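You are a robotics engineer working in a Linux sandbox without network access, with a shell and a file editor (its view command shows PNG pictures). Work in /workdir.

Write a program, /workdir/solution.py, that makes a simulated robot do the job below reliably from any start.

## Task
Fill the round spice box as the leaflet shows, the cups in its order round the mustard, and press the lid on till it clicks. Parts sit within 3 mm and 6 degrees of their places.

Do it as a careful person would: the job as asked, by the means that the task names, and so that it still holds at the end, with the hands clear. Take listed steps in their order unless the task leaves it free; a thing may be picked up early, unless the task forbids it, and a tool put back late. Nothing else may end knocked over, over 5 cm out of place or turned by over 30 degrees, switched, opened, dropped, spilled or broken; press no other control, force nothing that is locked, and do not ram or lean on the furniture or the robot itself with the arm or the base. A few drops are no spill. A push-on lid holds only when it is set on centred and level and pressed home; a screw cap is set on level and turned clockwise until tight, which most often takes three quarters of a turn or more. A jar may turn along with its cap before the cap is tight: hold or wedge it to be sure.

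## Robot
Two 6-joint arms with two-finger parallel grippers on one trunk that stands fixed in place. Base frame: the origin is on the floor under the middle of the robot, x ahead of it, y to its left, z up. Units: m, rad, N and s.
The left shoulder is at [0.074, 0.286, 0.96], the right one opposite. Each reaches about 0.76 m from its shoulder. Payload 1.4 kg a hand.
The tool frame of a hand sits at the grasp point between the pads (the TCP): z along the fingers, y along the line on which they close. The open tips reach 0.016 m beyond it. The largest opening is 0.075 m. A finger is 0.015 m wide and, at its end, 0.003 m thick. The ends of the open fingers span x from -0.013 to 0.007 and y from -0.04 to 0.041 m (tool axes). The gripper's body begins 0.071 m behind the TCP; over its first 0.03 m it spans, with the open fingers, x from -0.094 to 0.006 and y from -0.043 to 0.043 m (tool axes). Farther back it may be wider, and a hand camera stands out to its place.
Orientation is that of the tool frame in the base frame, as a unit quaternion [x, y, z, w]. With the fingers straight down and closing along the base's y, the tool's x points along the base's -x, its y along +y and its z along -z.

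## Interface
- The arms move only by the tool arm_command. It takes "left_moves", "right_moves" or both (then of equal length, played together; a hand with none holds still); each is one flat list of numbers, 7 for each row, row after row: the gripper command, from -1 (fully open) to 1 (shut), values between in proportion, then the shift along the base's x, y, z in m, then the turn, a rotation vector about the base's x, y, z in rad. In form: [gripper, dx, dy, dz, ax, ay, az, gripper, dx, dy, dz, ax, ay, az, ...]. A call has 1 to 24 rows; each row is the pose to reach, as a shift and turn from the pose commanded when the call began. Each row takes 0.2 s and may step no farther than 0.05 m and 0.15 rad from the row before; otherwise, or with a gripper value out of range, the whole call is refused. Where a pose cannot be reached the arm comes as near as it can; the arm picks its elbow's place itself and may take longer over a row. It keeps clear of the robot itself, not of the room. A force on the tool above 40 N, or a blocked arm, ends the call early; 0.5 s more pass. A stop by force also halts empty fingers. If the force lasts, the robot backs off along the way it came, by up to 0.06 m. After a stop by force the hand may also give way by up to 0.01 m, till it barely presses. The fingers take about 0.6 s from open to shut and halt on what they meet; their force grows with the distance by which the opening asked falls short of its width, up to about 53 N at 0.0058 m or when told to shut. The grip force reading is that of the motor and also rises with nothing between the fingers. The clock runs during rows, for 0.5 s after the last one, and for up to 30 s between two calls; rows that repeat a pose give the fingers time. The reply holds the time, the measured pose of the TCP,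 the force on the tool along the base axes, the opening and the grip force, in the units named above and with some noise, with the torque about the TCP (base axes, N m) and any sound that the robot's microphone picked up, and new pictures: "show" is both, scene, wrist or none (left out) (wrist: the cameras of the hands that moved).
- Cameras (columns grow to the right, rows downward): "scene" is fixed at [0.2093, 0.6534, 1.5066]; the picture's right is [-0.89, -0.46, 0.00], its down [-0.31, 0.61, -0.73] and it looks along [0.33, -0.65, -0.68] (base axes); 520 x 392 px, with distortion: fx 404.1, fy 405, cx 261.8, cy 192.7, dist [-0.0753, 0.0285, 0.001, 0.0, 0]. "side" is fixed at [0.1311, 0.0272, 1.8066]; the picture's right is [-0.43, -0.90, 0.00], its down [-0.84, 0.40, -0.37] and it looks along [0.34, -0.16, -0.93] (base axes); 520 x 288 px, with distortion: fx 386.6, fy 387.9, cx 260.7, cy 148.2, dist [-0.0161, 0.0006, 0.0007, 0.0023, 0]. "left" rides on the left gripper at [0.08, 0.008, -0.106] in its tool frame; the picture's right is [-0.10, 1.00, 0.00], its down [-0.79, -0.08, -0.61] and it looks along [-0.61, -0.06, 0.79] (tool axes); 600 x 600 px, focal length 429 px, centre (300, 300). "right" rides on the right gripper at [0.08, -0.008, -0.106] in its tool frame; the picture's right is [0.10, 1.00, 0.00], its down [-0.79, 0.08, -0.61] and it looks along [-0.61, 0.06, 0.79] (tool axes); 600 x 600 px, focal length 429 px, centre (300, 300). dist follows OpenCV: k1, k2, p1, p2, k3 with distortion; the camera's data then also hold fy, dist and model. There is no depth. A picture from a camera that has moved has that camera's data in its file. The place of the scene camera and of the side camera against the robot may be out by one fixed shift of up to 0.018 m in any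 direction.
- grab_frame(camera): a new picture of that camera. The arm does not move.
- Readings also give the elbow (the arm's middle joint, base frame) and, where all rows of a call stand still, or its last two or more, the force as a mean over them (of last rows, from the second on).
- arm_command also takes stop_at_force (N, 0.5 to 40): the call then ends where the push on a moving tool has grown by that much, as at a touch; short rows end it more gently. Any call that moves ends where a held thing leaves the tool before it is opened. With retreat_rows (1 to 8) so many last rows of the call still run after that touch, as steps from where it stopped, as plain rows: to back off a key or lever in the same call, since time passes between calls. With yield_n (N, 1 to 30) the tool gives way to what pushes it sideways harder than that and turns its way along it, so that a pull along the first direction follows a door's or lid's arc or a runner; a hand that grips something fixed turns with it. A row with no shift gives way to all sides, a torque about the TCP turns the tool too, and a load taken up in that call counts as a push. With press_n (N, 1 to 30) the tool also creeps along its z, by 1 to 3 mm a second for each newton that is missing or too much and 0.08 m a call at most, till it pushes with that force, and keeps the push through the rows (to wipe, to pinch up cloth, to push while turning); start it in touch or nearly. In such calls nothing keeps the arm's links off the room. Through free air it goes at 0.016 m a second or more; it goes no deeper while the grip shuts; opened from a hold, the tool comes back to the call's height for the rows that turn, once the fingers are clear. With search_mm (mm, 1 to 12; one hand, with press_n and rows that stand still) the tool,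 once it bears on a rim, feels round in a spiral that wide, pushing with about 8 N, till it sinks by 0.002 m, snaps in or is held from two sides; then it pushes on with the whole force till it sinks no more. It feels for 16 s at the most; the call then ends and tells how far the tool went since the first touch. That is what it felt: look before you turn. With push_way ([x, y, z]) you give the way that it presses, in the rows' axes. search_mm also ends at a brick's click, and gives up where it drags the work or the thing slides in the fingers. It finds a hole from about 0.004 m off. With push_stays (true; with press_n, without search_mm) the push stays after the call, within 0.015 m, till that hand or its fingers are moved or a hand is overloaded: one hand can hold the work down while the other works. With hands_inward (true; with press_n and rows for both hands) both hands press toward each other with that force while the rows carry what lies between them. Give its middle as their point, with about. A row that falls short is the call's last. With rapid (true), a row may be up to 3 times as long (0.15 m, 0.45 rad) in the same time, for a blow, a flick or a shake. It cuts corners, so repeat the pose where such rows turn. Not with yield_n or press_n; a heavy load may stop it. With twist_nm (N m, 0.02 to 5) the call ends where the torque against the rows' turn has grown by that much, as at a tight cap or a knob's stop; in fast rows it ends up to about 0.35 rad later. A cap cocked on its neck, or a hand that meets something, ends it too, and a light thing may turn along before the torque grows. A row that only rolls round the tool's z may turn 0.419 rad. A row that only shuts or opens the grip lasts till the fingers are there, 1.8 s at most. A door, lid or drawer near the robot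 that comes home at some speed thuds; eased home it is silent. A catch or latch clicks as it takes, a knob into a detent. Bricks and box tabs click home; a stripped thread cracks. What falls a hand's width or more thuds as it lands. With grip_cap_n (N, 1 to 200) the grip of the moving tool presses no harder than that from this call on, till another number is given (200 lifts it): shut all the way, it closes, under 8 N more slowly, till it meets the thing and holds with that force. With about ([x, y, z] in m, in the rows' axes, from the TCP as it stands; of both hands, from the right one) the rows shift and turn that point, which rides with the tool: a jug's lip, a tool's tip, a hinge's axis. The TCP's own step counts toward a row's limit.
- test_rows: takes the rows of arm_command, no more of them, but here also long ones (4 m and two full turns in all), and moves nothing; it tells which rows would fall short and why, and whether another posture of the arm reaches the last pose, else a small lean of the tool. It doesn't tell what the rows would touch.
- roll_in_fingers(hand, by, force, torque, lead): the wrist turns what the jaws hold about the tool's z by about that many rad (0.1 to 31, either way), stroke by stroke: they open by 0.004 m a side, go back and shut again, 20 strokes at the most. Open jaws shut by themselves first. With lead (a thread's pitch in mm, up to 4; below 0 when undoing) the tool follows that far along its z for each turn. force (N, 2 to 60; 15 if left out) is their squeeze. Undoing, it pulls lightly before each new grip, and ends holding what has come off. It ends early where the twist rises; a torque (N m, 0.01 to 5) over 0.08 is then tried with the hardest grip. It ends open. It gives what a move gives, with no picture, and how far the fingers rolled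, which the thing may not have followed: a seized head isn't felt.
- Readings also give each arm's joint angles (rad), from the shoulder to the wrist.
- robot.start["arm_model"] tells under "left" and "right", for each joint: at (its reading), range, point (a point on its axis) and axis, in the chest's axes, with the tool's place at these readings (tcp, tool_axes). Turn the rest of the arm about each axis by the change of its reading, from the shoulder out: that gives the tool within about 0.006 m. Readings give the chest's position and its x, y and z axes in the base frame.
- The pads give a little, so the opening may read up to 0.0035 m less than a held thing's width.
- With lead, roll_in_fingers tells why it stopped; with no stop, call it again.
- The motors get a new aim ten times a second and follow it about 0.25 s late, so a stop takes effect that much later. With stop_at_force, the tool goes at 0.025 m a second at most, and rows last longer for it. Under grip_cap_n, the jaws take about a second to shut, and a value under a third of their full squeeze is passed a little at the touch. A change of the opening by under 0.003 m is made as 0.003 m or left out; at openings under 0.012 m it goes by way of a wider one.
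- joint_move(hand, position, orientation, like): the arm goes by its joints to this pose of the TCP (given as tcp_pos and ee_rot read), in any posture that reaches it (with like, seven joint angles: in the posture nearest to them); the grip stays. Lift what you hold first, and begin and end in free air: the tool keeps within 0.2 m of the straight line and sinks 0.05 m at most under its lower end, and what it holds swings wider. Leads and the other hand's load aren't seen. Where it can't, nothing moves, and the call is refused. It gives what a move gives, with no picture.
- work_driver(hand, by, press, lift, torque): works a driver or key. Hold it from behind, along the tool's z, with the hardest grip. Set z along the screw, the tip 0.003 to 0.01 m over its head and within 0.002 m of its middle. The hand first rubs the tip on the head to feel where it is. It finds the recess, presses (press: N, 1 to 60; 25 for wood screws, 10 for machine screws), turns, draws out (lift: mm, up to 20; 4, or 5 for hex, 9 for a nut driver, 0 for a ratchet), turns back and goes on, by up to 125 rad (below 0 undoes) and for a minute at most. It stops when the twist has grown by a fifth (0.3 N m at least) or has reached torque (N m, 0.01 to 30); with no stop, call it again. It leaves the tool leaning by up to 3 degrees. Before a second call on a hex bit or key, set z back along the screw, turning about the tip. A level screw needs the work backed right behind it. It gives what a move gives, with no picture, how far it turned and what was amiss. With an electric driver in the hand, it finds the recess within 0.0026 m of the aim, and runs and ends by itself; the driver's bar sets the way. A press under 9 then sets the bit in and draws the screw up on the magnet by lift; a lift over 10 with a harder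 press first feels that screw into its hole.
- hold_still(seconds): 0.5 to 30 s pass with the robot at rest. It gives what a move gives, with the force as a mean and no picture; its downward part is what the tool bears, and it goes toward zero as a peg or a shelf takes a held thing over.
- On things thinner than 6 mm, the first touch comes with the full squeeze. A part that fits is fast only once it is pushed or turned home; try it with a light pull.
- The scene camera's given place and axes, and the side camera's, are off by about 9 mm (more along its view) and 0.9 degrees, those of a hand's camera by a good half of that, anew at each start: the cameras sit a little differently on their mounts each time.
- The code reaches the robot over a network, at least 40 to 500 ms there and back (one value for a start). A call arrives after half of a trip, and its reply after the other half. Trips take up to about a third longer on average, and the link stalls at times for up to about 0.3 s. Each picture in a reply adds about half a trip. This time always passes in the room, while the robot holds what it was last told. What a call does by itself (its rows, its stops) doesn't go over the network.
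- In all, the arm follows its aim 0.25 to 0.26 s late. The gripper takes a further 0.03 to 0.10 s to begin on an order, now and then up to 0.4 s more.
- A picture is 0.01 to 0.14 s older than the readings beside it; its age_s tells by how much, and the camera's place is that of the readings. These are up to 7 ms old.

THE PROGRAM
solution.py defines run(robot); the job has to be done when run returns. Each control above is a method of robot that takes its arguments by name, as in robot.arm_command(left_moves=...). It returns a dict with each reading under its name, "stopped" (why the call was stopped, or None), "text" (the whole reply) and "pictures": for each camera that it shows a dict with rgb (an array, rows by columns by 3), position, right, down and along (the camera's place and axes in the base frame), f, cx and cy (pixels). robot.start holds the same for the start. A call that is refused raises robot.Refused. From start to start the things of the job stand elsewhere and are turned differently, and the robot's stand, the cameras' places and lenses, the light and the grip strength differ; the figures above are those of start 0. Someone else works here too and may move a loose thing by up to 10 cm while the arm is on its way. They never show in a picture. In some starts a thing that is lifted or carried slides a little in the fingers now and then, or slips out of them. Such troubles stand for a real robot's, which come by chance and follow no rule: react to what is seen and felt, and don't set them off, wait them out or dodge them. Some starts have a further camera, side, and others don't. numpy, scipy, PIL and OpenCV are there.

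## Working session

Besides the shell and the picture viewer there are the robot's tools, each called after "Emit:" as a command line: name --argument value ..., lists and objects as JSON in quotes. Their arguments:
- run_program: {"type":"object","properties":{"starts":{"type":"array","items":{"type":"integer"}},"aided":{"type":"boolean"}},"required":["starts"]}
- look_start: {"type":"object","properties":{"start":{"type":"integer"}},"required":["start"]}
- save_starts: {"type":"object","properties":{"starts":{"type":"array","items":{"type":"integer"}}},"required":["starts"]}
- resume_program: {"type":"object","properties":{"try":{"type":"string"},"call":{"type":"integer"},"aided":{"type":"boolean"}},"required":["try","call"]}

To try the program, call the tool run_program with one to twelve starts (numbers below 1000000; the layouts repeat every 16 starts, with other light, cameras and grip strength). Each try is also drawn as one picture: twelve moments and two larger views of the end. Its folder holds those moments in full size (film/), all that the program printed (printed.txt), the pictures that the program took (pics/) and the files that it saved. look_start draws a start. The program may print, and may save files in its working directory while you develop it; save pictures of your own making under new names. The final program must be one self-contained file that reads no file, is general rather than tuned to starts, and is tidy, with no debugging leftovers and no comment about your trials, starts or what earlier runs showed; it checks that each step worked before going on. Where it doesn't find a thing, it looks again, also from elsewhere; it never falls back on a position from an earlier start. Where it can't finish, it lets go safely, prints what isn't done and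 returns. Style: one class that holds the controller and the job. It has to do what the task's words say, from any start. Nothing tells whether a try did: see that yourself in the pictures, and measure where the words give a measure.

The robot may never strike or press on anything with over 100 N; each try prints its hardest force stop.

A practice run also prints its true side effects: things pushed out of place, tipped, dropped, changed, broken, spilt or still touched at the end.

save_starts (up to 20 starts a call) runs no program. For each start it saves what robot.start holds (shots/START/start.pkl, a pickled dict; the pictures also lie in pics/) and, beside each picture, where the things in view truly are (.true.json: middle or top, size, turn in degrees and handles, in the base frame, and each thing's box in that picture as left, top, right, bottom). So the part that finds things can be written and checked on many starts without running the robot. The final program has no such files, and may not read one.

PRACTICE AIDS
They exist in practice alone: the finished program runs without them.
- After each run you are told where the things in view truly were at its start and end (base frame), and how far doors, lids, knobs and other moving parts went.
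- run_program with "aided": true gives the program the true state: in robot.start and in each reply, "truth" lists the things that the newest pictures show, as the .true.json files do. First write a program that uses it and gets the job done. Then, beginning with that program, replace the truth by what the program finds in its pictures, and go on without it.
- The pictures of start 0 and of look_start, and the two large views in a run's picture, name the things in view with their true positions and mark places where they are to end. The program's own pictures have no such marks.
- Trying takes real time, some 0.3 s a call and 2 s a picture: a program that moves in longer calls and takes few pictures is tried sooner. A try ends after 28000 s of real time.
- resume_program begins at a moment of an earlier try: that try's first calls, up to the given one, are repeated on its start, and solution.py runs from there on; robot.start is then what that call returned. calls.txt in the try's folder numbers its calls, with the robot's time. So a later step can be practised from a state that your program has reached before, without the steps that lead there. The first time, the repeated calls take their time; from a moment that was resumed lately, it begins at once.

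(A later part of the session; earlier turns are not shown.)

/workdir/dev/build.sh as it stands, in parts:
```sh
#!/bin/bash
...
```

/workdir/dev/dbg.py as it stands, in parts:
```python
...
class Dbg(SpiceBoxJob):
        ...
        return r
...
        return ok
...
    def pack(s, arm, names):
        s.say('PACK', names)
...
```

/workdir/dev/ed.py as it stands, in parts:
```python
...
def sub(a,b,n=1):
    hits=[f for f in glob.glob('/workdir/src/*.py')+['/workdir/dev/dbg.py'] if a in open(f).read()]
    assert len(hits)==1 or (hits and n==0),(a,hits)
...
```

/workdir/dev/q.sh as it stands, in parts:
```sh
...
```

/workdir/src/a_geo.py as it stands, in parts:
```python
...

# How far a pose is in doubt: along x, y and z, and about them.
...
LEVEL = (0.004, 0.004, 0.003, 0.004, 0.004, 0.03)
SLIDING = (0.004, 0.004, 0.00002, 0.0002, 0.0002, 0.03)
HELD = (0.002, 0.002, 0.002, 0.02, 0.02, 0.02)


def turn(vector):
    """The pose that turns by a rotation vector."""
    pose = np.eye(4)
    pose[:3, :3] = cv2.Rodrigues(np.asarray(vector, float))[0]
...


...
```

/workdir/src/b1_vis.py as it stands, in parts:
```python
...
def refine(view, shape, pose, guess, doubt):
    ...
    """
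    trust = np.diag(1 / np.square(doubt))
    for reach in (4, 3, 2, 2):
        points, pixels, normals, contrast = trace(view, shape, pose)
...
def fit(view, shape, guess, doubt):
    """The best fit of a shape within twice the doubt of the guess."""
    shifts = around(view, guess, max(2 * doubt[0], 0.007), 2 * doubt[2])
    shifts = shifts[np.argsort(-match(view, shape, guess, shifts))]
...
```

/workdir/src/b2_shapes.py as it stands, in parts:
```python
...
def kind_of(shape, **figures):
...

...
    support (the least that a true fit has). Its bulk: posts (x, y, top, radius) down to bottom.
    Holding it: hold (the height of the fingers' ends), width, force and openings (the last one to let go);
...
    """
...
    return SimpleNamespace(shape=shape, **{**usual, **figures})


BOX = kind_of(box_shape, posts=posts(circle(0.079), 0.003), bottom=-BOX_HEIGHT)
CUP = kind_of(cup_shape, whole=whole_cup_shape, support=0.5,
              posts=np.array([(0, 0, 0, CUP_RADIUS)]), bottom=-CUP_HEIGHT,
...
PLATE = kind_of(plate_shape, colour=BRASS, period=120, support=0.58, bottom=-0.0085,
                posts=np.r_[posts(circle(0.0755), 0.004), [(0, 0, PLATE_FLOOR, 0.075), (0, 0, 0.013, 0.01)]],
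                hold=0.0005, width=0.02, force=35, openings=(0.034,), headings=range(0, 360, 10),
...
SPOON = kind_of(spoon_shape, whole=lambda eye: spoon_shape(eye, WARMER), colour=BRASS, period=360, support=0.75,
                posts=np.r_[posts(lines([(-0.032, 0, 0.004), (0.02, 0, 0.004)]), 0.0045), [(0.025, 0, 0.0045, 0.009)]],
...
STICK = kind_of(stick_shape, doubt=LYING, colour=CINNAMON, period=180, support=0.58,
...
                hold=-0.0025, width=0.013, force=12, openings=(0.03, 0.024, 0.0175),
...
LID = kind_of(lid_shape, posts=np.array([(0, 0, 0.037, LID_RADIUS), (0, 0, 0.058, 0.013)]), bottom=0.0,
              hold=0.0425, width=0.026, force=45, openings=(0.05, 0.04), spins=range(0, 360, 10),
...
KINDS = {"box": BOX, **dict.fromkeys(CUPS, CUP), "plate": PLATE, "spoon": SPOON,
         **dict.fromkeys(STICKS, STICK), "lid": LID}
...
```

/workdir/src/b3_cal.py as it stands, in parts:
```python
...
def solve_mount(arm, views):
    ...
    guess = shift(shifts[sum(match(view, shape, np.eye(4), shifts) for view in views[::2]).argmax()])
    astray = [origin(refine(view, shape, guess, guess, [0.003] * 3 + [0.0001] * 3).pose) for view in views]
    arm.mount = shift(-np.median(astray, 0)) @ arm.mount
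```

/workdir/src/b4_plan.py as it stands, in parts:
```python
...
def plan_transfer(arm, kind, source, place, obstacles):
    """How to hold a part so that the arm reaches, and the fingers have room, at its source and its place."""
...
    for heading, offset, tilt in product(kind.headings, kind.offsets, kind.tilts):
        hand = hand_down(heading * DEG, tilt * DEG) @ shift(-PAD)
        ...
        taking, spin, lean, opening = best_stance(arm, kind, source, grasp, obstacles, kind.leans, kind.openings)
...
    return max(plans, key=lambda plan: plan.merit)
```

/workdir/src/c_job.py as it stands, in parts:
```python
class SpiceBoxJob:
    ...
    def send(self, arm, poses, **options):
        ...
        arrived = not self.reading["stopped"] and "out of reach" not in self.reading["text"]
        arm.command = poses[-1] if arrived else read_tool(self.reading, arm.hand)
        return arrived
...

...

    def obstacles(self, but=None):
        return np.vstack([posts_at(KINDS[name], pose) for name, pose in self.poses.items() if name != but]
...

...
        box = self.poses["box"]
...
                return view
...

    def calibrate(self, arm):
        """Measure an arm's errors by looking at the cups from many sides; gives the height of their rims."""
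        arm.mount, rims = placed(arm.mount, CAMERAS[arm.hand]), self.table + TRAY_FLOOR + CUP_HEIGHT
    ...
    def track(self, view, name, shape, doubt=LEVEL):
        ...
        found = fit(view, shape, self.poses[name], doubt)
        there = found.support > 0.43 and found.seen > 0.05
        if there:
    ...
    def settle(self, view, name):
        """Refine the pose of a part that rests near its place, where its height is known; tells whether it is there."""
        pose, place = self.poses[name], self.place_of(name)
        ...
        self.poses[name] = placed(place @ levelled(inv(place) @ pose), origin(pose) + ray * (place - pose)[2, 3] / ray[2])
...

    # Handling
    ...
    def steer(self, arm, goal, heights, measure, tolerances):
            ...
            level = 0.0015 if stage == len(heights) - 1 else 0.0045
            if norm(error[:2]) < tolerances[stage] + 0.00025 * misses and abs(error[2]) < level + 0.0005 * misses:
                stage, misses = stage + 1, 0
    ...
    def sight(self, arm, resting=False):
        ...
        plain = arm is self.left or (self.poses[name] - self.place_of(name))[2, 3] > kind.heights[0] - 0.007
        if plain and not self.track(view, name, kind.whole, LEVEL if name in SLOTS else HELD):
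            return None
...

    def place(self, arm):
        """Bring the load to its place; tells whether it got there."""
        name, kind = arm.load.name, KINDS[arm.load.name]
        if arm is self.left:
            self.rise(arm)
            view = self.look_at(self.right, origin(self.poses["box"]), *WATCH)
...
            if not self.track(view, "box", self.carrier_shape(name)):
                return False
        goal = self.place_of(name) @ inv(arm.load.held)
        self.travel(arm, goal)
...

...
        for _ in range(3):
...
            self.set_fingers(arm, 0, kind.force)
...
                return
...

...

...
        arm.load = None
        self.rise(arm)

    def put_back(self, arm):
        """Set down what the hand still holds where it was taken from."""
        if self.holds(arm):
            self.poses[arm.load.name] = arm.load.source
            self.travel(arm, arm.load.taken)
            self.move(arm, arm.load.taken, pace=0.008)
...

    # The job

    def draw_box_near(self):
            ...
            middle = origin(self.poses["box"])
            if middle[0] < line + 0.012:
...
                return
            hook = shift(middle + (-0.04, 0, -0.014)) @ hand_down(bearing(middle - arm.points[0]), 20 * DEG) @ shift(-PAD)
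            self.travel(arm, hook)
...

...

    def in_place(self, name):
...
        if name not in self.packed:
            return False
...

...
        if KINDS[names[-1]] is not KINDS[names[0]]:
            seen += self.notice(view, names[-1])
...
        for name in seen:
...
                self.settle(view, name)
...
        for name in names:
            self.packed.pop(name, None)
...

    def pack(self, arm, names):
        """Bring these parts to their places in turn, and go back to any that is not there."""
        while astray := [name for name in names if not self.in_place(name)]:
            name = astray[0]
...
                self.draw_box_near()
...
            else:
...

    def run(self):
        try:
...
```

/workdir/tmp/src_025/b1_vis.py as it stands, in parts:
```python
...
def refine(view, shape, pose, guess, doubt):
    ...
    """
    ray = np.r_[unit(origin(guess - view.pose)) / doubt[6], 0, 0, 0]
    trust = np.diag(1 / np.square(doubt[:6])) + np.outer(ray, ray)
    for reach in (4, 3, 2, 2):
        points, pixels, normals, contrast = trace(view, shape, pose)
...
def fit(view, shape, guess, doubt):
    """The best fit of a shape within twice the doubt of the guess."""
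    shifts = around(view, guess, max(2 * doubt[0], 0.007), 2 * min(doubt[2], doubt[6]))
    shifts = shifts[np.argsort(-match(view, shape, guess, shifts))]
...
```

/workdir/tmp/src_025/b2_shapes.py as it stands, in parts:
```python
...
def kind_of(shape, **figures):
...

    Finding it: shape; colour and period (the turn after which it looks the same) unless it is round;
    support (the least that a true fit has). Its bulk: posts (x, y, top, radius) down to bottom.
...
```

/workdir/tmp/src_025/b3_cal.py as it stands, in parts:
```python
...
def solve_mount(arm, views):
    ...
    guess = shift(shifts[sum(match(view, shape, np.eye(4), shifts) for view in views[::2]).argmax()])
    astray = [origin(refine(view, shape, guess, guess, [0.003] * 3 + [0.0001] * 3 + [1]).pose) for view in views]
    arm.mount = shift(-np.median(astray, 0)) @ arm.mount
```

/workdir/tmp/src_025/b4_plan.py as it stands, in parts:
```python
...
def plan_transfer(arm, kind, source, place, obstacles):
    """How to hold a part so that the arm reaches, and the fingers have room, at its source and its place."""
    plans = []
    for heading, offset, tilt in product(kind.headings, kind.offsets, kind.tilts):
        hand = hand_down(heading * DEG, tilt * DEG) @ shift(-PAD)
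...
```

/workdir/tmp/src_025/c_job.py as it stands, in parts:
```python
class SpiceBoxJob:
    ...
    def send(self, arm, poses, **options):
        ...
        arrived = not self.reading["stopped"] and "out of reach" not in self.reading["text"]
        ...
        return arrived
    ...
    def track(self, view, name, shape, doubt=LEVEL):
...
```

```bash
cd /workdir; cp -r src tmp/src_025; cat runs/025_*/dbg.txt | grep -oE ' (box|musta|urad |chill|turme|chana|fenne|cumin|plate|spoon|first|secon|lid) +[0-9.]+/[0-9.]+' | sed -E 's/musta|urad|chill|turme|chana|fenne|cumin/cup/; s/first|secon/stick/; s/\// /' | python3 -c "
import sys,collections,numpy as np
D=collections.defaultdict(list)
for l in sys.stdin:
    n,a,b=l.split(); D[n].append(float(a))
for n,v in D.items(): print(n,len(v),sorted(v)[:8],np.median(v))"
cat > tmp/edit1.py <<'E'
import sys; sys.path.insert(0,'/workdir/dev')
from ed import *
between('# How far a pose is in doubt','\n\ndef turn(','''# How far a pose is in doubt: along x, y and z, and about them.
LOOSE = (0.006, 0.006, 0.004, 0.03, 0.03, 0.1)
LYING = (0.006, 0.006, 0.001, 0.004, 0.004, 0.1)
LEVEL = (0.004, 0.004, 0.003, 0.004, 0.004, 0.03)
SLIDING = (0.004, 0.004, 0.00002, 0.0002, 0.0002, 0.03)
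HELD = (0.002, 0.002, 0.002, 0.02, 0.02, 0.02)
''')
sub('''    ray = np.r_[unit(origin(guess - view.pose)) / doubt[6], 0, 0, 0]
    trust = np.diag(1 / np.square(doubt[:6])) + np.outer(ray, ray)
''','''    trust = np.diag(1 / np.square(doubt))
''')
sub('2 * min(doubt[2], doubt[6]))','2 * doubt[2])')
sub(' + [0.0001] * 3 + [1])',' + [0.0001] * 3)')
between('    usual = dict(whole','KINDS = {','''    usual = dict(whole=shape, doubt=LOOSE, colour=None, period=1, support=0.55, margin=0.002,
                 headings=(0,), offsets=(0,), tilts=range(5, 36, 5), leans=(0,), spins=(0,))
    return SimpleNamespace(shape=shape, **{**usual, **figures})


BOX = kind_of(box_shape, posts=posts(circle(0.079), 0.003), bottom=-BOX_HEIGHT)
CUP = kind_of(cup_shape, whole=whole_cup_shape, support=0.5,
              posts=np.array([(0, 0, 0, CUP_RADIUS)]), bottom=-CUP_HEIGHT,
              hold=-0.012, width=0.048, force=20, openings=(0.07, 0.06, 0.0507),
              offsets=(-0.0025, 0, 0.0025), spins=np.arange(0, 360, 7.5),
              heights=(0.051, 0.026, 0.0025), margin=0.0014)
PLATE = kind_of(plate_shape, colour=BRASS, period=120, support=0.58, bottom=-0.0085,
                posts=np.r_[posts(circle(0.0755), 0.004), [(0, 0, PLATE_FLOOR, 0.075), (0, 0, 0.013, 0.01)]],
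                hold=0.0005, width=0.02, force=35, openings=(0.034,), headings=range(0, 360, 10),
                heights=(0.018, 0.009, 0.002))
SPOON = kind_of(spoon_shape, whole=lambda eye: spoon_shape(eye, WARMER), colour=BRASS, period=360, support=0.75,
                posts=np.r_[posts(lines([(-0.032, 0, 0.004), (0.02, 0, 0.004)]), 0.0045), [(0.025, 0, 0.0045, 0.009)]],
                bottom=-0.004, hold=-0.002, width=0.009, force=12, openings=(0.021, 0.0135),
                headings=(0, 180), offsets=(-0.006,), tilts=range(-25, 36, 5), leans=range(-30, 31, 5),
                heights=(0.02, 0.008, 0.001))
STICK = kind_of(stick_shape, doubt=LYING, colour=CINNAMON, period=180, support=0.58,
                posts=posts(lines([(-0.03, 0, 0.007), (0.03, 0, 0.007)]), 0.007), bottom=-0.0065,
                hold=-0.0025, width=0.013, force=12, openings=(0.03, 0.024, 0.0175),
                tilts=range(-25, 36, 5), leans=range(-30, 31, 5), spins=(0, 180), heights=(0.02, 0.008, 0.001))
LID = kind_of(lid_shape, posts=np.array([(0, 0, 0.037, LID_RADIUS), (0, 0, 0.058, 0.013)]), bottom=0.0,
              hold=0.0425, width=0.026, force=45, openings=(0.05, 0.04), spins=range(0, 360, 10),
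              heights=(0.036, 0.019, 0.009))
''')
between('    Finding it: shape;','    """\n    usual','''    Finding it: shape (whole, from near by), doubt, colour and period (the turn after which it looks the same),
    support (the least that a true fit has). Its bulk: posts (x, y, top, radius) down to bottom.
    Holding it: hold (the height of the fingers' ends), width, force and openings (the last one to let go);
    headings, offsets and tilts of the hand on it, leans while taking it, spins that leave it the same.
    Setting it down: heights over its place at which it is lined up, and the margin within which it is left.
''')
between('    plans = []\n','    for heading, offset','''    plans, release = [], shift(kind.heights[-1] * Z) @ place
''')
between('        setting, last_spin, _, _ =','    return max(plans','''        setting, last_spin, _, _ = best_stance(arm, kind, release, grasp, obstacles, (0,), kind.openings[-1:])
        merit = taking + setting - 0.001 * np.tan((tilt + 37) * DEG) - 0.1 * abs(offset)
        plans.append(SimpleNamespace(merit=merit, opening=opening, take=spin @ lean @ grasp, held=inv(last_spin @ grasp)))
''')
sub('''poses[-1] if arrived and "press_n" not in options else read_tool''','''poses[-1] if arrived else read_tool''')
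sub('''    def obstacles(self, but=None):''','''    def press(self, arm, force, **options):
        """Push straight down with this force; tells whether something was heard to click home."""
        if self.send(arm, [arm.command] * 15, press_n=force, push_way=[0, 0, -1], **options):
            arm.command = tool_at(arm, self.joints(arm) + arm.sag)
        return any(sound in str(self.reading.get("heard")) for sound in ("snap", "click"))

    def obstacles(self, but=None):''')
sub('there = found.support > 0.8 * KINDS[name].support and','there = found.support > 0.43 and')
sub('HELD_END_ON if name in SLOTS else HELD','LEVEL if name in SLOTS else HELD')
sub('tolerances[stage] + 0.0002 * misses','tolerances[stage] + 0.00025 * misses')
sub('''    def calibrate(self, arm):
        """Measure''','''    def find_box(self):
        """Look at the box from near by, going by what covers it if anything does; gives the view."""
        box = self.poses["box"]
        for cover in ("lid", "plate"):
            if cover in self.poses and norm(origin(self.poses[cover] - box)) < BOX_RADIUS:
                view = self.find(self.right, cover)
                self.poses["box"] = facing_like(BOX, self.poses[cover] @ inv(PLACES[cover]), bearing(box[:3, 0]))
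                if not self.track(view, "box", box_wall, SLIDING):
                    self.poses["box"] = box
                return view
        return self.find(self.right, "box")

    def calibrate(self, arm):
        """Measure''')
between('    def place(self, arm):','    # The job','''    def place(self, arm):
        """Bring the load to its place; tells whether it got there."""
        name, kind = arm.load.name, KINDS[arm.load.name]
        if arm is self.left:
            self.rise(arm)
            view = self.look_at(self.right, origin(self.poses["box"]), *WATCH)
            view = without(view, bulk(kind, self.tool(arm) @ arm.load.held))
            if not self.track(view, "box", self.carrier_shape(name)):
                return False
        goal = self.place_of(name) @ inv(arm.load.held)
        self.travel(arm, goal)
        return self.holds(arm) and self.steer(arm, goal, kind.heights, lambda: self.sight(arm), (0.0016, 0.0016, 0.0011))

    def bed_down(self, arm):
        """Let the spoon or a stick come to rest, where the camera judges it best, and set it right from there."""
        kind = KINDS[arm.load.name]
        for _ in range(3):
            self.set_fingers(arm, kind.openings[-1])
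            self.set_fingers(arm, 0, kind.force)
            goal = self.sight(arm, resting=True)
            if goal is None or norm(origin(goal - self.tool(arm))) < 0.0012:
                return
            self.steer(arm, goal, [0], lambda: self.sight(arm), [0.0008])

    def press_lid(self, arm):
        """Press the held lid home, feeling for its seat if need be, and ease off; tells whether it clicked."""
        clicked = self.press(arm, 28) or self.press(arm, 30, search_mm=4) or self.press(arm, 30)
        return self.press(arm, 1) or clicked

    def let_go(self, arm, name):
        self.set_fingers(arm, KINDS[name].openings[-1])
        arm.load = None
        self.rise(arm)

    def put_back(self, arm):
        """Set down what the hand still holds where it was taken from."""
        if self.holds(arm):
            self.poses[arm.load.name] = arm.load.source
            self.travel(arm, arm.load.taken)
            self.move(arm, arm.load.taken, pace=0.008)
            self.let_go(arm, arm.load.name)

    def count_try(self, name):
        if self.tries[name] == 8:
            raise RuntimeError(f"the {name} will not go into its place")
        self.tries[name] += 1

    def transfer(self, arm, name):
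        """Carry a part to its place, or else back to where it lay; tells whether it got there."""
        if arm is self.left:
            self.park(self.right)
        self.find(arm, name)
        self.count_try(name)
        done = self.pick(arm, name) and self.place(arm) and (name != "lid" or self.press_lid(arm))
        if done and name in SLOTS:
            self.bed_down(arm)
        if done:
            self.let_go(arm, name)
        self.put_back(arm)
        if arm is self.left:
            self.park(arm)
        return done

    def nudge(self, arm, name):
        """Push a cup the last bit to its place from within, by opening the fingers wider and wider."""
        self.count_try(name)
        seat, place = self.packed.pop(name), origin(self.place_of(name))
        way, heading = unit((place - origin(self.poses[name])) * (1, 1, 0)), bearing(place - arm.points[0])
        roll = turn(Z * wrapped(heading + np.pi / 2 - bearing(way), np.pi))
        for tilt in range(5, 30):
            stance = shift(0.003 * (way - Z)) @ hand_down(heading, tilt * DEG) @ roll @ shift(-PAD)
            if leeway(arm, shift(place) @ stance) > 0.006:
                break

        def measure():
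            nonlocal seat
            view = self.view(arm)
            if not self.track(view, "box", self.carrier_shape(name)):
                return None
            self.poses[name] = self.poses["box"] @ seat
            if not self.settle(view, name):
                return None
            seat = inv(self.poses["box"]) @ self.poses[name]
            return shift(origin(self.place_of(name))) @ stance

        arm.opening, opening = 0, 0.016
        self.travel(arm, shift(place) @ stance)
        inside = self.steer(arm, shift(place) @ stance, (0.03, 0), measure, (0.003, 0.0013))
        while inside and opening < 0.028:
            self.set_fingers(arm, opening)
            self.set_fingers(arm, 0.006)
            short = 0 if measure() is None else origin(self.place_of(name) - self.poses[name]) @ way
            if short < 0.0004:
                break
            opening += 2 * short
        self.rise(arm)

''')
sub('''        self.track(view, name, KINDS[name].shape, SLIDING)
''','''        return self.track(view, name, KINDS[name].shape, SLIDING)
''')
sub('''where its height is known."""''','''where its height is known; tells whether it is there."""''')
between('    def in_place(self, name):','    def run(self):','''    def near_place(self, name, reach):
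        pose = self.poses[name]
        return norm(origin(pose - self.place_of(name))) < reach and pose[2, 2] > np.cos(8 * DEG)

    def in_place(self, name):
        """Whether a part was last seen well within the 3 mm and 6 degrees; each try asks for less to spare."""
        if name not in self.packed:
            return False
        kind, place = KINDS[name], PLACES[name]
        error = difference(facing_like(kind, self.packed[name], bearing(place[:3, 0])), place)
        margin = min(kind.margin + 0.0003 * (self.tries[name] - 1), 0.0028)
        return norm(error[:3]) < margin and norm(error[3:]) < 6 * DEG * max(margin / 0.003, 0.65)

    def inspect(self, names):
        """Look at the box, and note which of these parts are in it and where."""
        view, base = self.find_box(), carrier(names[0])
        seen = self.notice(view, names[0])
        if KINDS[names[-1]] is not KINDS[names[0]]:
            seen += self.notice(view, names[-1])
        seen = [name for name in names if name in seen and norm(origin(self.poses[name] - self.poses[base])) < BOX_INSIDE]
        for name in seen:
            if name != "plate" and self.near_place(name, 0.01):
                self.settle(view, name)
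        # The box is round: it is taken to be turned as the ring of cups in it is.
        turns = np.array([bearing(origin(inv(self.poses[base]) @ self.poses[cup])) - bearing(origin(PLACES[cup]))
                          for cup in RING if cup in seen] or [0])
        self.poses[base] = self.poses[base] @ turn(Z * (turns[0] + np.median(wrapped(turns - turns[0]))))
        for name in names:
            self.packed.pop(name, None)
        self.packed.update({name: inv(self.poses[base]) @ self.poses[name] for name in seen})

    def pack(self, arm, names):
        """Bring these parts to their places in turn, and go back to any that is not there."""
        while astray := [name for name in names if not self.in_place(name)]:
            name = astray[0]
            if not self.packed:
                self.draw_box_near()
            if name in CUPS and name in self.packed and self.near_place(name, 0.008):
                self.nudge(arm, name)
            else:
                self.transfer(arm, name)
            self.inspect(names)

    def shut(self):
        """Set the lid on the box and press it, till it clicks."""
        while "lid" not in self.packed:
            self.inspect(("plate",))
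            if "plate" not in self.packed:
                raise RuntimeError("the plate is no longer seen on the box")
            if self.transfer(self.left, "lid"):
                self.packed["lid"] = PLACES["lid"]

    def fill(self):
        self.park(self.left)
        self.table = self.calibrate(self.right) - CUP_HEIGHT - TRAY_FLOOR
        for name in CUPS + ("box",):
            if name not in self.poses:
                self.find(self.right, name)
        self.pack(self.right, CUPS)
        self.park(self.right)
        self.calibrate(self.left)
        box = self.poses["box"]
        self.find(self.left, "box")
        self.left.stand, self.poses["box"] = shift(origin(box - self.poses["box"])), box
        self.find(self.left, "lid")
        self.pack(self.left, ("plate",))
        self.pack(self.right, tuple(SLOTS))
        self.shut()

''')
sub('''            if middle[0] < line + 0.012:
                return
''','''            if middle[0] < line + 0.012:
                self.poses["box"] = facing_like(BOX, self.poses["box"], bearing(middle - arm.points[0]) + 188 * DEG)
                return
''')
# debug hooks
sub('''    def pack(s, arm, names):''','''    def nudge(s, arm, name):
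        s.say('NUDGE', name, 'try', s.tries[name], mm(origin(s.poses[name] - s.place_of(name)))); s.nudging = name; super().nudge(arm, name); s.nudging = None
    def settle(s, view, name):
        ok = super().settle(view, name)
        if getattr(s, 'nudging', None): s.say('   cup', mm(origin(s.poses[name] - s.place_of(name))), '%.2f/%.2f' % (FITS[-1].support, FITS[-1].seen), s.rel(name))
        return ok
    def press(s, arm, force, **o):
        r = super().press(arm, force, **o); s.say('PRESS', force, o, r, s.reading['left_tcp_pos'], s.reading['left_contact_force']); return r
    def pack(s, arm, names):''')
E
python3 tmp/edit1.py && dev/build.sh dbg
```

```text
cup 306 [0.46, 0.5, 0.53, 0.53, 0.53, 0.55, 0.56, 0.57] 0.85
box 363 [0.0, 0.0, 0.0, 0.0, 0.0, 0.33, 0.49, 0.51] 0.86
plate 148 [0.61, 0.62, 0.63, 0.64, 0.64, 0.64, 0.64, 0.65] 0.72
spoon 36 [0.57, 0.65, 0.81, 0.81, 0.85, 0.88, 0.88, 0.9] 0.94
stick 71 [0.7, 0.74, 0.74, 0.75, 0.75, 0.76, 0.77, 0.79] 0.9
lid 142 [0.82, 0.82, 0.82, 0.82, 0.82, 0.82, 0.83, 0.83] 0.85
1305 solution.py
```

Emit:
run_program --starts '[6,7]' --aided true

```text
start 6: the program ran to its end; ended at 1248 s after 601 calls; force stops 0; side effects: none; picture: runs/027_start6/film.png
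truly, at the start (base frame, m): round spice box middle [0.547, -0.012, 0.764], turned -77.0 degrees; mustard cup middle [0.495, -0.317, 0.762], turned -89.0 degrees; turmeric cup middle [0.408, -0.219, 0.762], turned -89.0 degrees; chilli powder cup middle [0.493, -0.217, 0.762], turned -89.0 degrees; urad dal cup middle [0.578, -0.216, 0.762], turned -89.0 degrees; cumin cup middle [0.412, -0.419, 0.762], turned -89.0 degrees; fennel cup middle [0.497, -0.417, 0.762], turned -89.0 degrees; chana dal cup middle [0.41, -0.319, 0.762], turned -89.0 degrees; inner plate middle [0.438, 0.225, 0.755], turned -87.0 degrees; cinnamon stick middle [0.564, -0.291, 0.751], turned -89.0 degrees; cinnamon stick middle [0.566, -0.381, 0.751], turned -89.0 degrees; little spice spoon middle [0.626, -0.39, 0.754], turned -89.0 degrees; spice box lid middle [0.584, 0.366, 0.773], turned -87.0 degrees; dishcloth middle [0.556, -0.597, 0.759], its own corners [[0.514, -0.574, 0.741], [0.511, -0.653, 0.747], [0.653, -0.644, 0.742], [0.7, -0.522, 0.741]], 27% lying open; navy tray middle [0.52, -0.317, 0.747], turned -89.0 degrees; blue tray middle [0.514, 0.297, 0.747], turned -87.0 degrees
truly, at the end (base frame, m): round spice box middle [0.423, -0.009, 0.764], turned -77.0 degrees; chilli powder cup middle [0.407, 0.038, 0.762], turned -5.0 degrees; urad dal cup middle [0.374, 0.002, 0.762], turned -57.0 degrees; cumin cup middle [0.389, -0.046, 0.762], turned -19.0 degrees; fennel cup middle [0.438, -0.057, 0.762], turned 19.0 degrees; inner plate middle [0.422, -0.009, 0.792], turned -43.0 degrees; cinnamon stick middle [0.465, -0.019, 0.792], turned -103.0 degrees; cinnamon stick middle [0.41, 0.032, 0.792], turned 17.0 degrees; little spice spoon middle [0.394, -0.039,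 0.789], turned -43.0 degrees; spice box lid middle [0.423, -0.009, 0.803], turned -136.0 degrees; blue tray middle [0.514, 0.297, 0.747], turned -87.0 degrees; navy tray middle [0.52, -0.317, 0.747], turned -89.0 degrees; dishcloth middle [0.556, -0.597, 0.759], its own corners [[0.514, -0.574, 0.741], [0.511, -0.653, 0.747], [0.653, -0.644, 0.742], [0.7, -0.522, 0.741]], 27% lying open

start 7: the program ran to its end; ended at 1065 s after 459 calls; force stops 0; side effects: none; picture: runs/027_start7/film.png
truly, at the start (base frame, m): round spice box middle [0.564, -0.049, 0.764], turned -68.0 degrees; mustard cup middle [0.491, -0.35, 0.762], turned -87.0 degrees; turmeric cup middle [0.401, -0.255, 0.762], turned -87.0 degrees; chilli powder cup middle [0.485, -0.25, 0.762], turned -87.0 degrees; urad dal cup middle [0.57, -0.246, 0.762], turned -87.0 degrees; cumin cup middle [0.412, -0.455, 0.762], turned -87.0 degrees; fennel cup middle [0.497, -0.45, 0.762], turned -87.0 degrees; chana dal cup middle [0.406, -0.355, 0.762], turned -87.0 degrees; inner plate middle [0.43, 0.204, 0.755], turned -92.0 degrees; cinnamon stick middle [0.56, -0.321, 0.751], turned -87.0 degrees; cinnamon stick middle [0.565, -0.411, 0.751], turned -87.0 degrees; little spice spoon middle [0.625, -0.418, 0.754], turned -87.0 degrees; spice box lid middle [0.587, 0.331, 0.773], turned -92.0 degrees; blue tray middle [0.512, 0.27, 0.747], turned -92.0 degrees; navy tray middle [0.516, -0.349, 0.747], turned -87.0 degrees; dishcloth middle [0.556, -0.647, 0.759], its own corners [[0.514, -0.624, 0.741], [0.511, -0.703, 0.747], [0.653, -0.694, 0.742], [0.7, -0.572, 0.741]], 27% lying open
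truly, at the end (base frame, m): round spice box middle [0.421, -0.043, 0.764], turned -67.0 degrees; mustard cup middle [0.421, -0.044, 0.762], turned -43.0 degrees; turmeric cup middle [0.456, -0.006, 0.762], turned -63.0 degrees; chilli powder cup middle [0.406, 0.005, 0.762], turned -4.0 degrees; urad dal cup middle [0.372, -0.031, 0.762], turned -99.0 degrees; cumin cup middle [0.388, -0.08, 0.762], turned -19.0 degrees; fennel cup middle [0.436, -0.091, 0.762], turned 19.0 degrees; chana dal cup middle [0.47, -0.055, 0.762], turned -107.0 degrees; inner plate middle [0.421, -0.043, 0.792], turned -43.0 degrees; cinnamon stick middle [0.56, -0.321, 0.751], turned -87.0 degrees; cinnamon stick middle [0.565, -0.411, 0.751], turned -87.0 degrees; little spice spoon middle [0.393, -0.074, 0.789], turned -43.0 degrees; spice box lid middle [0.587, 0.331, 0.773], turned -92.0 degrees; blue tray middle [0.512, 0.27, 0.747], turned -92.0 degrees; navy tray middle [0.516, -0.349, 0.747], turned -87.0 degrees; dishcloth middle [0.556, -0.647, 0.759], its own corners [[0.514, -0.624, 0.741], [0.511, -0.703, 0.747], [0.653, -0.694, 0.742], [0.7, -0.572, 0.741]], 27% lying open
Stopped: the first stick cannot be found. Not done: first stick, second stick, lid
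```

```bash
cd /workdir; grep -E 'PICK|NUDGE|FAILED|LOST|PRESS|END|!!|TOUCH' runs/027_start6/dbg.txt | cut -c1-150; echo; grep -E 'PICK|NUDGE|FAILED|LOST|PRESS|END|!!|TOUCH' runs/027_start7/dbg.txt | cut -c1-150; grep 'notice first' runs/027_start7/dbg.txt | cut -c1-80 | head -16
```

```text
71 PICK mustard try 1 [483.7 -315.4 779.0] t 180.9
97 PICK urad dal try 1 [568.9 -214.8 780.0] t 222.7
125 PICK urad dal try 2 [365.6 2.1 781.7] t 266.2
151 PICK urad dal try 3 [365.9 3.1 781.6] t 307.8
179 PICK chilli try 1 [482.6 -215.7 779.1] t 351.6
203 PICK turmeric try 1 [397.2 -217.3 780.2] t 394.6
237 PICK chana dal try 1 [398.4 -316.8 779.4] t 446.3
265 PICK fennel try 1 [485.6 -414.3 779.7] t 494.8
291 PICK cumin try 1 [399.7 -416.6 780.0] t 541.5
367 PICK plate try 1 [429.6 222.9 753.3] t 754.0
409 PICK spoon try 1 [617.5 -387.5 755.0] t 867.9
440   TOUCH [1.3 0.5 -0.0][0.0 -0.0 0.7] held [0.4 -0.0 -2.9][0.0 0.1 0.4]  plate 0.82/0.61 [-0.2 1.0 0.5][0.1 0.0 0.0] spoon 0.96/0.63 [0.8 -0.2 -0.0
447   TOUCH [-0.3 0.3 -0.0][0.0 -0.0 0.2] held [-0.1 0.0 -0.0][0.0 -0.0 -0.2]  plate 0.84/0.61 [0.4 -0.7 0.2][-0.0 -0.0 -0.1] spoon 0.94/0.63 [-0.1 0.
457 PICK first stick try 1 [553.2 -288.9 753.1] t 961.9
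485   TOUCH [0.5 -1.1 -0.0][-0.0 0.0 -0.3] held [-0.5 -0.6 -1.2][-0.2 0.2 -0.2]  plate 0.68/0.63 [-0.2 0.3 0.3][-0.0 0.0 0.1] first 0.60/0.54 [-0.6 -1
496 PICK second stick try 1 [554.6 -378.9 753.8] t 1047.9
522   TOUCH [4.3 2.5 0.0][0.0 0.0 0.5] held [2.1 1.2 -3.2][-0.2 0.4 0.6]  plate 0.70/0.62 [-0.3 0.7 -0.2][0.0 0.1 0.1] secon 0.57/0.57 [0.0 0.3 0.0][-
535   TOUCH [-2.3 -0.9 0.0][-0.0 -0.0 -0.5] held [-2.7 -1.2 0.8][0.0 0.1 -0.5]  plate 0.72/0.63 [0.6 -0.6 0.1][-0.0 -0.1 -0.1] secon 0.85/0.63 [-2.2 -
546   TOUCH [0.4 -1.3 0.0][0.0 0.0 -0.1] held [0.8 0.2 1.4][0.2 -0.1 0.1]  plate 0.71/0.62 [0.3 0.1 0.3][0.0 0.0 0.0] secon 0.78/0.60 [1.7 0.5 0.0][0.
562 PICK lid try 1 [580.0 361.9 742.8] t 1183.0
593 !! None ['heard: snap'] F [-4.0, 4.4, 22.2] op 0.0244
593 PRESS 28 {} True [0.4222, -0.0006, 0.8324] [-4.0, 4.4, 22.2]
594 PRESS 1 {} False [0.4228, 0.0001, 0.8333] [-5.3, 4.8, 2.8]
601 END real 1497 s, sim 1248 s {'urad dal': 3}

62 PICK mustard try 1 [487.3 -356.4 792.4] t 160.2
88 PICK urad dal try 1 [568.0 -253.5 792.3] t 203.7
98 !! stopped in row 6 (right hand): the held thing left the tool; the commanded pose is now the measured one [] F [1.8, 1.1, 0.6] op 0.0249
102 PICK urad dal try 2 [566.5 -253.0 792.0] t 231.9
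126 PICK chilli try 1 [482.8 -257.5 792.4] t 274.1
152 PICK turmeric try 1 [397.7 -262.0 791.9] t 319.3
180 PICK chana dal try 1 [403.2 -361.3 792.1] t 365.5
208 PICK fennel try 1 [493.2 -455.6 793.0] t 415.6
238 PICK cumin try 1 [407.5 -460.1 792.8] t 467.6
342 PICK plate try 1 [423.4 190.8 765.7] t 778.8
394 PICK spoon try 1 [621.7 -426.0 766.8] t 908.8
423   TOUCH [-0.2 0.4 0.0][-0.0 0.0 -0.2] held [-0.1 0.1 -1.4][0.1 -0.2 0.3]  plate 0.75/0.44 [-0.1 -0.3 0.2][0.0 -0.0 0.4] spoon 0.95/0.65 [-0.0 0.0 
459 END real 1203 s, sim 1064 s {'urad dal': 2, 'first stick': 0, 'second stick': 0, 'lid': 0}
431 notice first stick 0 False 0.53 0.52 0.43 0.43 0.37 0.35
433 notice first stick 0 False 0.11 0.11 0.11 0.10 0.09
435 notice first stick 0 False 0.17 0.16 0.11 0.05
437 notice first stick 1 True 0.72 0.71 0.70 0.51 0.50
439 notice first stick 0 False 0.50 0.48 0.47 0.47 0.45 0.45 0.44
441 notice first stick 0 False 0.55 0.54 0.53 0.50 0.43 0.43 0.42
443 notice first stick 0 False 0.12 0.12 0.11 0.11 0.08 0.08
445 notice first stick 0 False 0.41 0.38 0.38 0.36 0.26 0.25
447 notice first stick 0 False 0.49 0.45 0.44 0.37 0.17
449 notice first stick 1 True 0.64 0.59 0.50 0.38 0.36
451 notice first stick 1 False 0.64 0.64 0.64 0.54 0.47 0.47 0.46
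453 notice first stick 0 False 0.14
455 notice first stick 0 False 0.17 0.14 0.14 0.12 0.08
457 notice first stick 0 False 0.54 0.54 0.41 0.41 0.33
```

```bash
cd /workdir; dev/q.sh 027_start6 110 178 | grep -E 'packed|notice' | cut -c1-140; dev/q.sh 027_start6 310 320 | grep packed | cut -c1-140;  dev/q.sh 027_start7 255 275 | grep packed | cut -c1-140; cat dev/show.py dev/crop.py; python3 dev/crop.py 27_7 2 1 0 0 600 450 431 439
```

```text
123 notice box 1 True 0.66 0.65 0.28 0.21 0.21
123 notice mustard 1 True 
123   packed mustard True [0.7 0.9 0.0][-0.0 0.0 -0.4] est-true [0.0 -0.1 0.0] yaw 0.0 tilt 0
125 notice urad dal 2 True 
149 notice box 1 True 0.67 0.67 0.66 0.25
149 notice mustard 1 True 
149   packed mustard True [0.7 0.9 0.0][-0.0 0.0 -0.0] est-true [0.0 -0.1 0.0] yaw 0.0 tilt 0
151 notice urad dal 2 True 
177 notice box 1 True 0.66 0.65 0.64 0.29 0.24
177 notice mustard 2 True 
177   packed mustard True [0.8 0.9 0.0][-0.0 0.0 -0.5] est-true [0.0 -0.1 0.0] yaw 0.0 tilt 0
177   packed urad dal True [-0.4 0.7 0.0][0.0 -0.0 0.2] est-true [0.6 -0.3 0.6] yaw 0.0 tilt 0
319   packed mustard True [0.8 0.9 0.0][0.0 0.0 -0.0] est-true [0.1 -0.1 0.0] yaw 0.0 tilt 0
319   packed urad dal True [-0.9 0.3 0.0][0.0 0.0 -0.1] est-true [0.5 -0.2 0.5] yaw 0.0 tilt 0
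319   packed chilli True [0.5 0.3 0.0][0.0 0.0 -0.0] est-true [1.0 -0.2 0.5] yaw -0.0 tilt 0
319   packed turmeric True [0.1 -0.6 -0.0][0.0 0.0 -0.2] est-true [0.8 -0.6 0.0] yaw -0.0 tilt 0
319   packed chana dal True [-0.4 0.1 0.0][-0.0 -0.0 -0.0] est-true [-0.5 -1.0 -0.5] yaw 0.0 tilt 0
319   packed fennel True [0.4 -0.6 -0.0][-0.0 -0.0 -0.0] est-true [-0.9 -0.1 -0.5] yaw -0.0 tilt 0
319   packed cumin True [-0.3 -0.3 -0.0][-0.0 -0.0 0.1] est-true [-0.4 0.6 -0.0] yaw 0.0 tilt 0
262   packed mustard True [0.6 0.4 0.0][0.0 0.0 0.4] est-true [-0.0 0.3 0.0] yaw -0.0 tilt 0
262   packed urad dal True [-0.6 -1.0 0.0][-0.0 0.0 0.5] est-true [-0.4 0.9 -0.3] yaw -0.0 tilt 0
262   packed chilli True [0.3 0.3 -0.0][-0.0 0.0 0.4] est-true [0.7 -0.0 -0.1] yaw -0.0 tilt 0
262   packed turmeric True [-0.2 0.1 -0.0][-0.0 0.0 0.5] est-true [-0.1 -0.2 0.2] yaw -0.0 tilt 0
262   packed chana dal True [0.9 -0.2 0.0][-0.0 -0.0 0.2] est-true [-0.6 -0.2 0.3] yaw 0.0 tilt 0
262   packed fennel True [-0.3 -0.4 0.0][-0.0 -0.0 -0.2] est-true [-0.6 0.1 0.1] yaw -0.0 tilt 0
262   packed cumin True [-0.8 0.1 -0.0][-0.0 -0.0 0.4] est-true [-0.1 0.9 -0.2] yaw 0.0 tilt 0
"""python3 dev/show.py RUN COLS ZOOM idx... : pictures with fitted outlines -> tmp/a.png"""
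import sys; sys.path.insert(0,'/workdir/dev')
from sh import *
L=load(sys.argv[1]); k=float(sys.argv[3]); ims=[]
for i in sys.argv[4:]:
    r=L[int(i.rstrip('n'))][1]
    for c,p in r['pictures'].items():
        im=cv2.resize((255*(p['rgb'][:440,:,::-1]/255)**.8).astype(np.uint8),None,fx=k,fy=k,interpolation=cv2.INTER_CUBIC)
        for m in ([] if i.endswith('n') else r.get('marks',[])):
            for u in m: cv2.circle(im,tuple(int(a) for a in ((u+0.5)*k-0.5)*16),12,(0,0,255),-1,cv2.LINE_AA,4)
        cv2.putText(im,i,(5,im.shape[0]-10),0,0.6,(0,255,255),1); ims.append(im)
mont(ims,'/workdir/tmp/a.png',int(sys.argv[2]))
"""python3 dev/crop.py RUN COLS ZOOM x0 y0 x1 y1 idx[n]... : cropped pictures with fitted outlines -> tmp/a.png"""
import sys; sys.path.insert(0,'/workdir/dev')
from sh import *
L=load(sys.argv[1]); k=float(sys.argv[3]); ims=[]; x0,y0,x1,y1=map(int,sys.argv[4:8])
for i in sys.argv[8:]:
    r=L[int(i.rstrip('n'))][1]
    for c,p in r['pictures'].items():
        im=cv2.resize((255*(p['rgb'][y0:y1,x0:x1,::-1]/255)**.8).astype(np.uint8),None,fx=k,fy=k,interpolation=cv2.INTER_CUBIC)
        for m in ([] if i.endswith('n') else r.get('marks',[])):
            for u in m: cv2.circle(im,tuple(int(a) for a in ((u-(x0,y0)+0.5)*k-0.5)*16),12,(0,0,255),-1,cv2.LINE_AA,4)
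        cv2.putText(im,i,(5,im.shape[0]-10),0,0.6,(0,255,255),1); ims.append(im)
mont(ims,'/workdir/tmp/a.png',int(sys.argv[2]))
```

View /workdir/tmp/a.png

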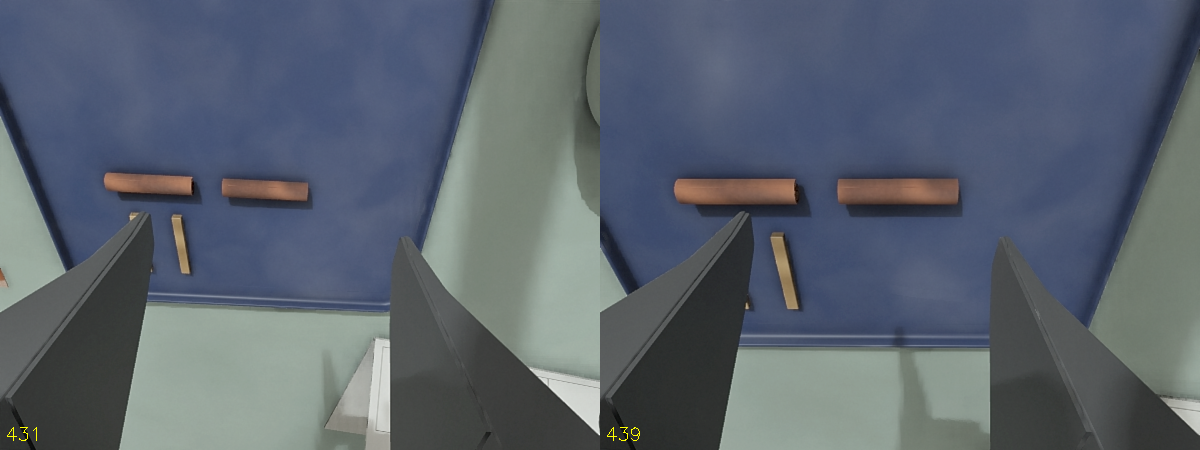

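```bash
cd /workdir; cat dev/bars.py | head -40; cat >> dev/dv.py <<'E'
def job_at(L,i,hand='right'):
    """the job with the last state saved before entry i, and the view of entry i"""
    j=SpiceBoxJob.__new__(SpiceBoxJob); k=max(k for k in range(i+1) if 'state' in L[k][1]); vars(j).update(pickle.loads(L[k][1]['state']))
    j.reading=[r for _,r in L[:i+1] if 'time' in r][-1]; j.robot=SimpleNamespace(grab_frame=lambda camera: L[i][1])
    return j,j.view(getattr(j,hand))
E
cat > tmp/t2.py <<'E'
exec(open('/workdir/dev/dv.py').read())
L=load('27_7'); ims=[]
for i,us in ((431,[(150,184),(265,189)]),(439,[(135,191),(298,191)])):
    j,v=job_at(L,i); h=j.table+TRAY_FLOOR-STICK.bottom; items=[]
    for u in us:
        g=placed(turn(Z*93*DEG),onz(v,u,h))
        for d in (LYING,LOOSE):
            f=fit(v,stick_shape,g,d); print(i,'%.2f'%f.support,(difference(f.pose,g))*[1e3,1e3,1e3,57,57,57]); 
            if d==LYING: items.append((stick_shape,f.pose))
    ims.append(draw(v,items,4)[600:900,240:1480])
cv2.imwrite('tmp/a.png',np.vstack(ims))
print([ (t['name'],t['size']) for t in L[439][1]['truth'] if 'cinn' in t['name']])
import json
for s in range(16):
    print(s,set(tuple(t['size']) for f in glob.glob('shots/%d/pics/*.true.json'%s) for t in (lambda d: d if isinstance(d,list) else d.get('things',[]))(json.load(open(f))) if 'cinn' in t['name']),end=' ')
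E
python3 tmp/t2.py
```

```text
"""dataset of views with the true poses of spoon and sticks (by way of the fitted plate) -> tmp/bars.pkl"""
exec(open('/workdir/dev/dv.py').read())
D=[]
for run in sys.argv[1:]:
    L=load(run); S=None
    for i,(tag,r) in enumerate(L):
        if 'state' in r: S=pickle.loads(r['state'])
        if not S or 'plate' not in S['packed'] or S['tries']['lid'] or 'right' not in r['pictures'] or not tr(r,'inner'): continue
        if 'place/look' in tag or tr(r,'spice box lid') and norm(np.subtract(tr(r,'spice box lid')[0]['centre'],tr(r,'inner')[0]['centre']))<.2: continue
        tp=np.array(tr(r,'inner')[0]['centre']); tp[2]=.7903
        its=[t for t in tr(r,'cinn')+tr(r,'little') if norm(t['centre']-tp)<.07]
        if not its: continue
        v=cview(S['right'],r); v.steel=S['right'].steel; m=v
        for t in its: m=without(m,bulk(STICK,shift(origin(S['poses']['plate'])+t['centre']-tp)@turn(Z*t['yaw']*DEG)))
        f=fit(m,plate_shape,S['poses']['plate'],LEVEL)
        if f.support<.55 or f.seen<.4: continue
        for t in its:
            yaw=bearing(f.pose[:3,0]); dy=wrapped(yaw-tr(r,'inner')[0]['yaw']*DEG,np.pi/6)
            P_=f.pose@turn(Z*(dy-yaw))@shift(t['centre']-tp)@turn(Z*t['yaw']*DEG)
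            if t['name'][0]=='l': P_=facing_like(STICK,P_,yaw+np.pi/2)
            D.append((run,i,t['name'][0],r['right_opening']<.03,dict(v.picture),v.pose,v.clear,P_,t['tilt']))
pickle.dump(D,open('/workdir/tmp/bars.pkl','wb')); print(len(D))
431 0.55 [-1.41  0.    0.81 -0.03 -0.   -1.  ]
431 0.61 [-3.56  1.37  5.08 -0.27 -0.   -0.87]
431 0.39 [-0.45  0.48  0.96 -0.02 -0.   -0.76]
431 0.80 [-4.77  0.66  8.97 -0.42 -0.02 -0.88]
439 0.47 [-0.8   1.77  1.39 -0.04 -0.01 -0.86]
439 0.59 [-2.53  3.11  4.57  0.75 -0.25 -0.06]
439 0.47 [-1.33 -0.1   2.28 -0.01 -0.01 -0.23]
439 0.72 [-3.37 -0.12  6.6   0.03 -0.29 -0.17]
[('cinnamon stick', [0.066, 0.014, 0.014]), ('cinnamon stick', [0.066, 0.014, 0.014])]
0 {(0.066, 0.014, 0.014)} 1 {(0.066, 0.014, 0.014)} 2 {(0.066, 0.014, 0.014)} 3 {(0.066, 0.014, 0.014)} 4 {(0.066, 0.014, 0.014)} 5 {(0.066, 0.014, 0.014)} 6 {(0.066, 0.014, 0.014)} 7 {(0.066, 0.014, 0.014)} 8 {(0.066, 0.014, 0.014)} 9 {(0.066, 0.014, 0.014)} 10 {(0.066, 0.014, 0.014)} 11 {(0.066, 0.014, 0.014)} 12 {(0.066, 0.014, 0.014)} 13 {(0.066, 0.014, 0.014)} 14 {(0.066, 0.014, 0.014)} 15 {(0.066, 0.014, 0.014)} 
```

View /workdir/tmp/a.png

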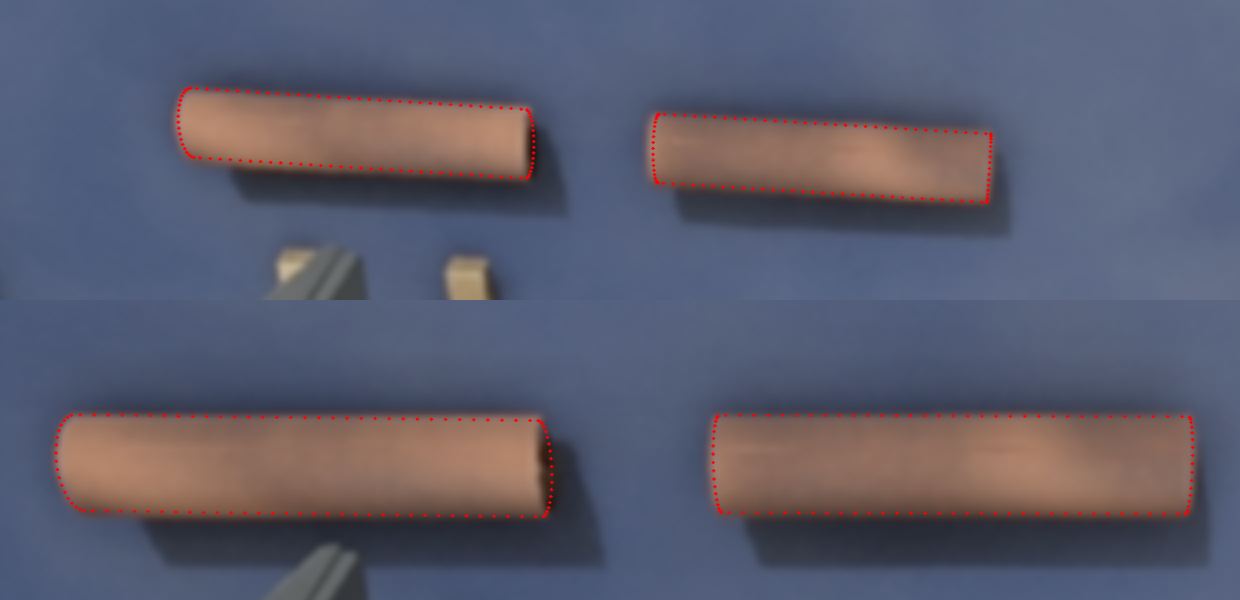

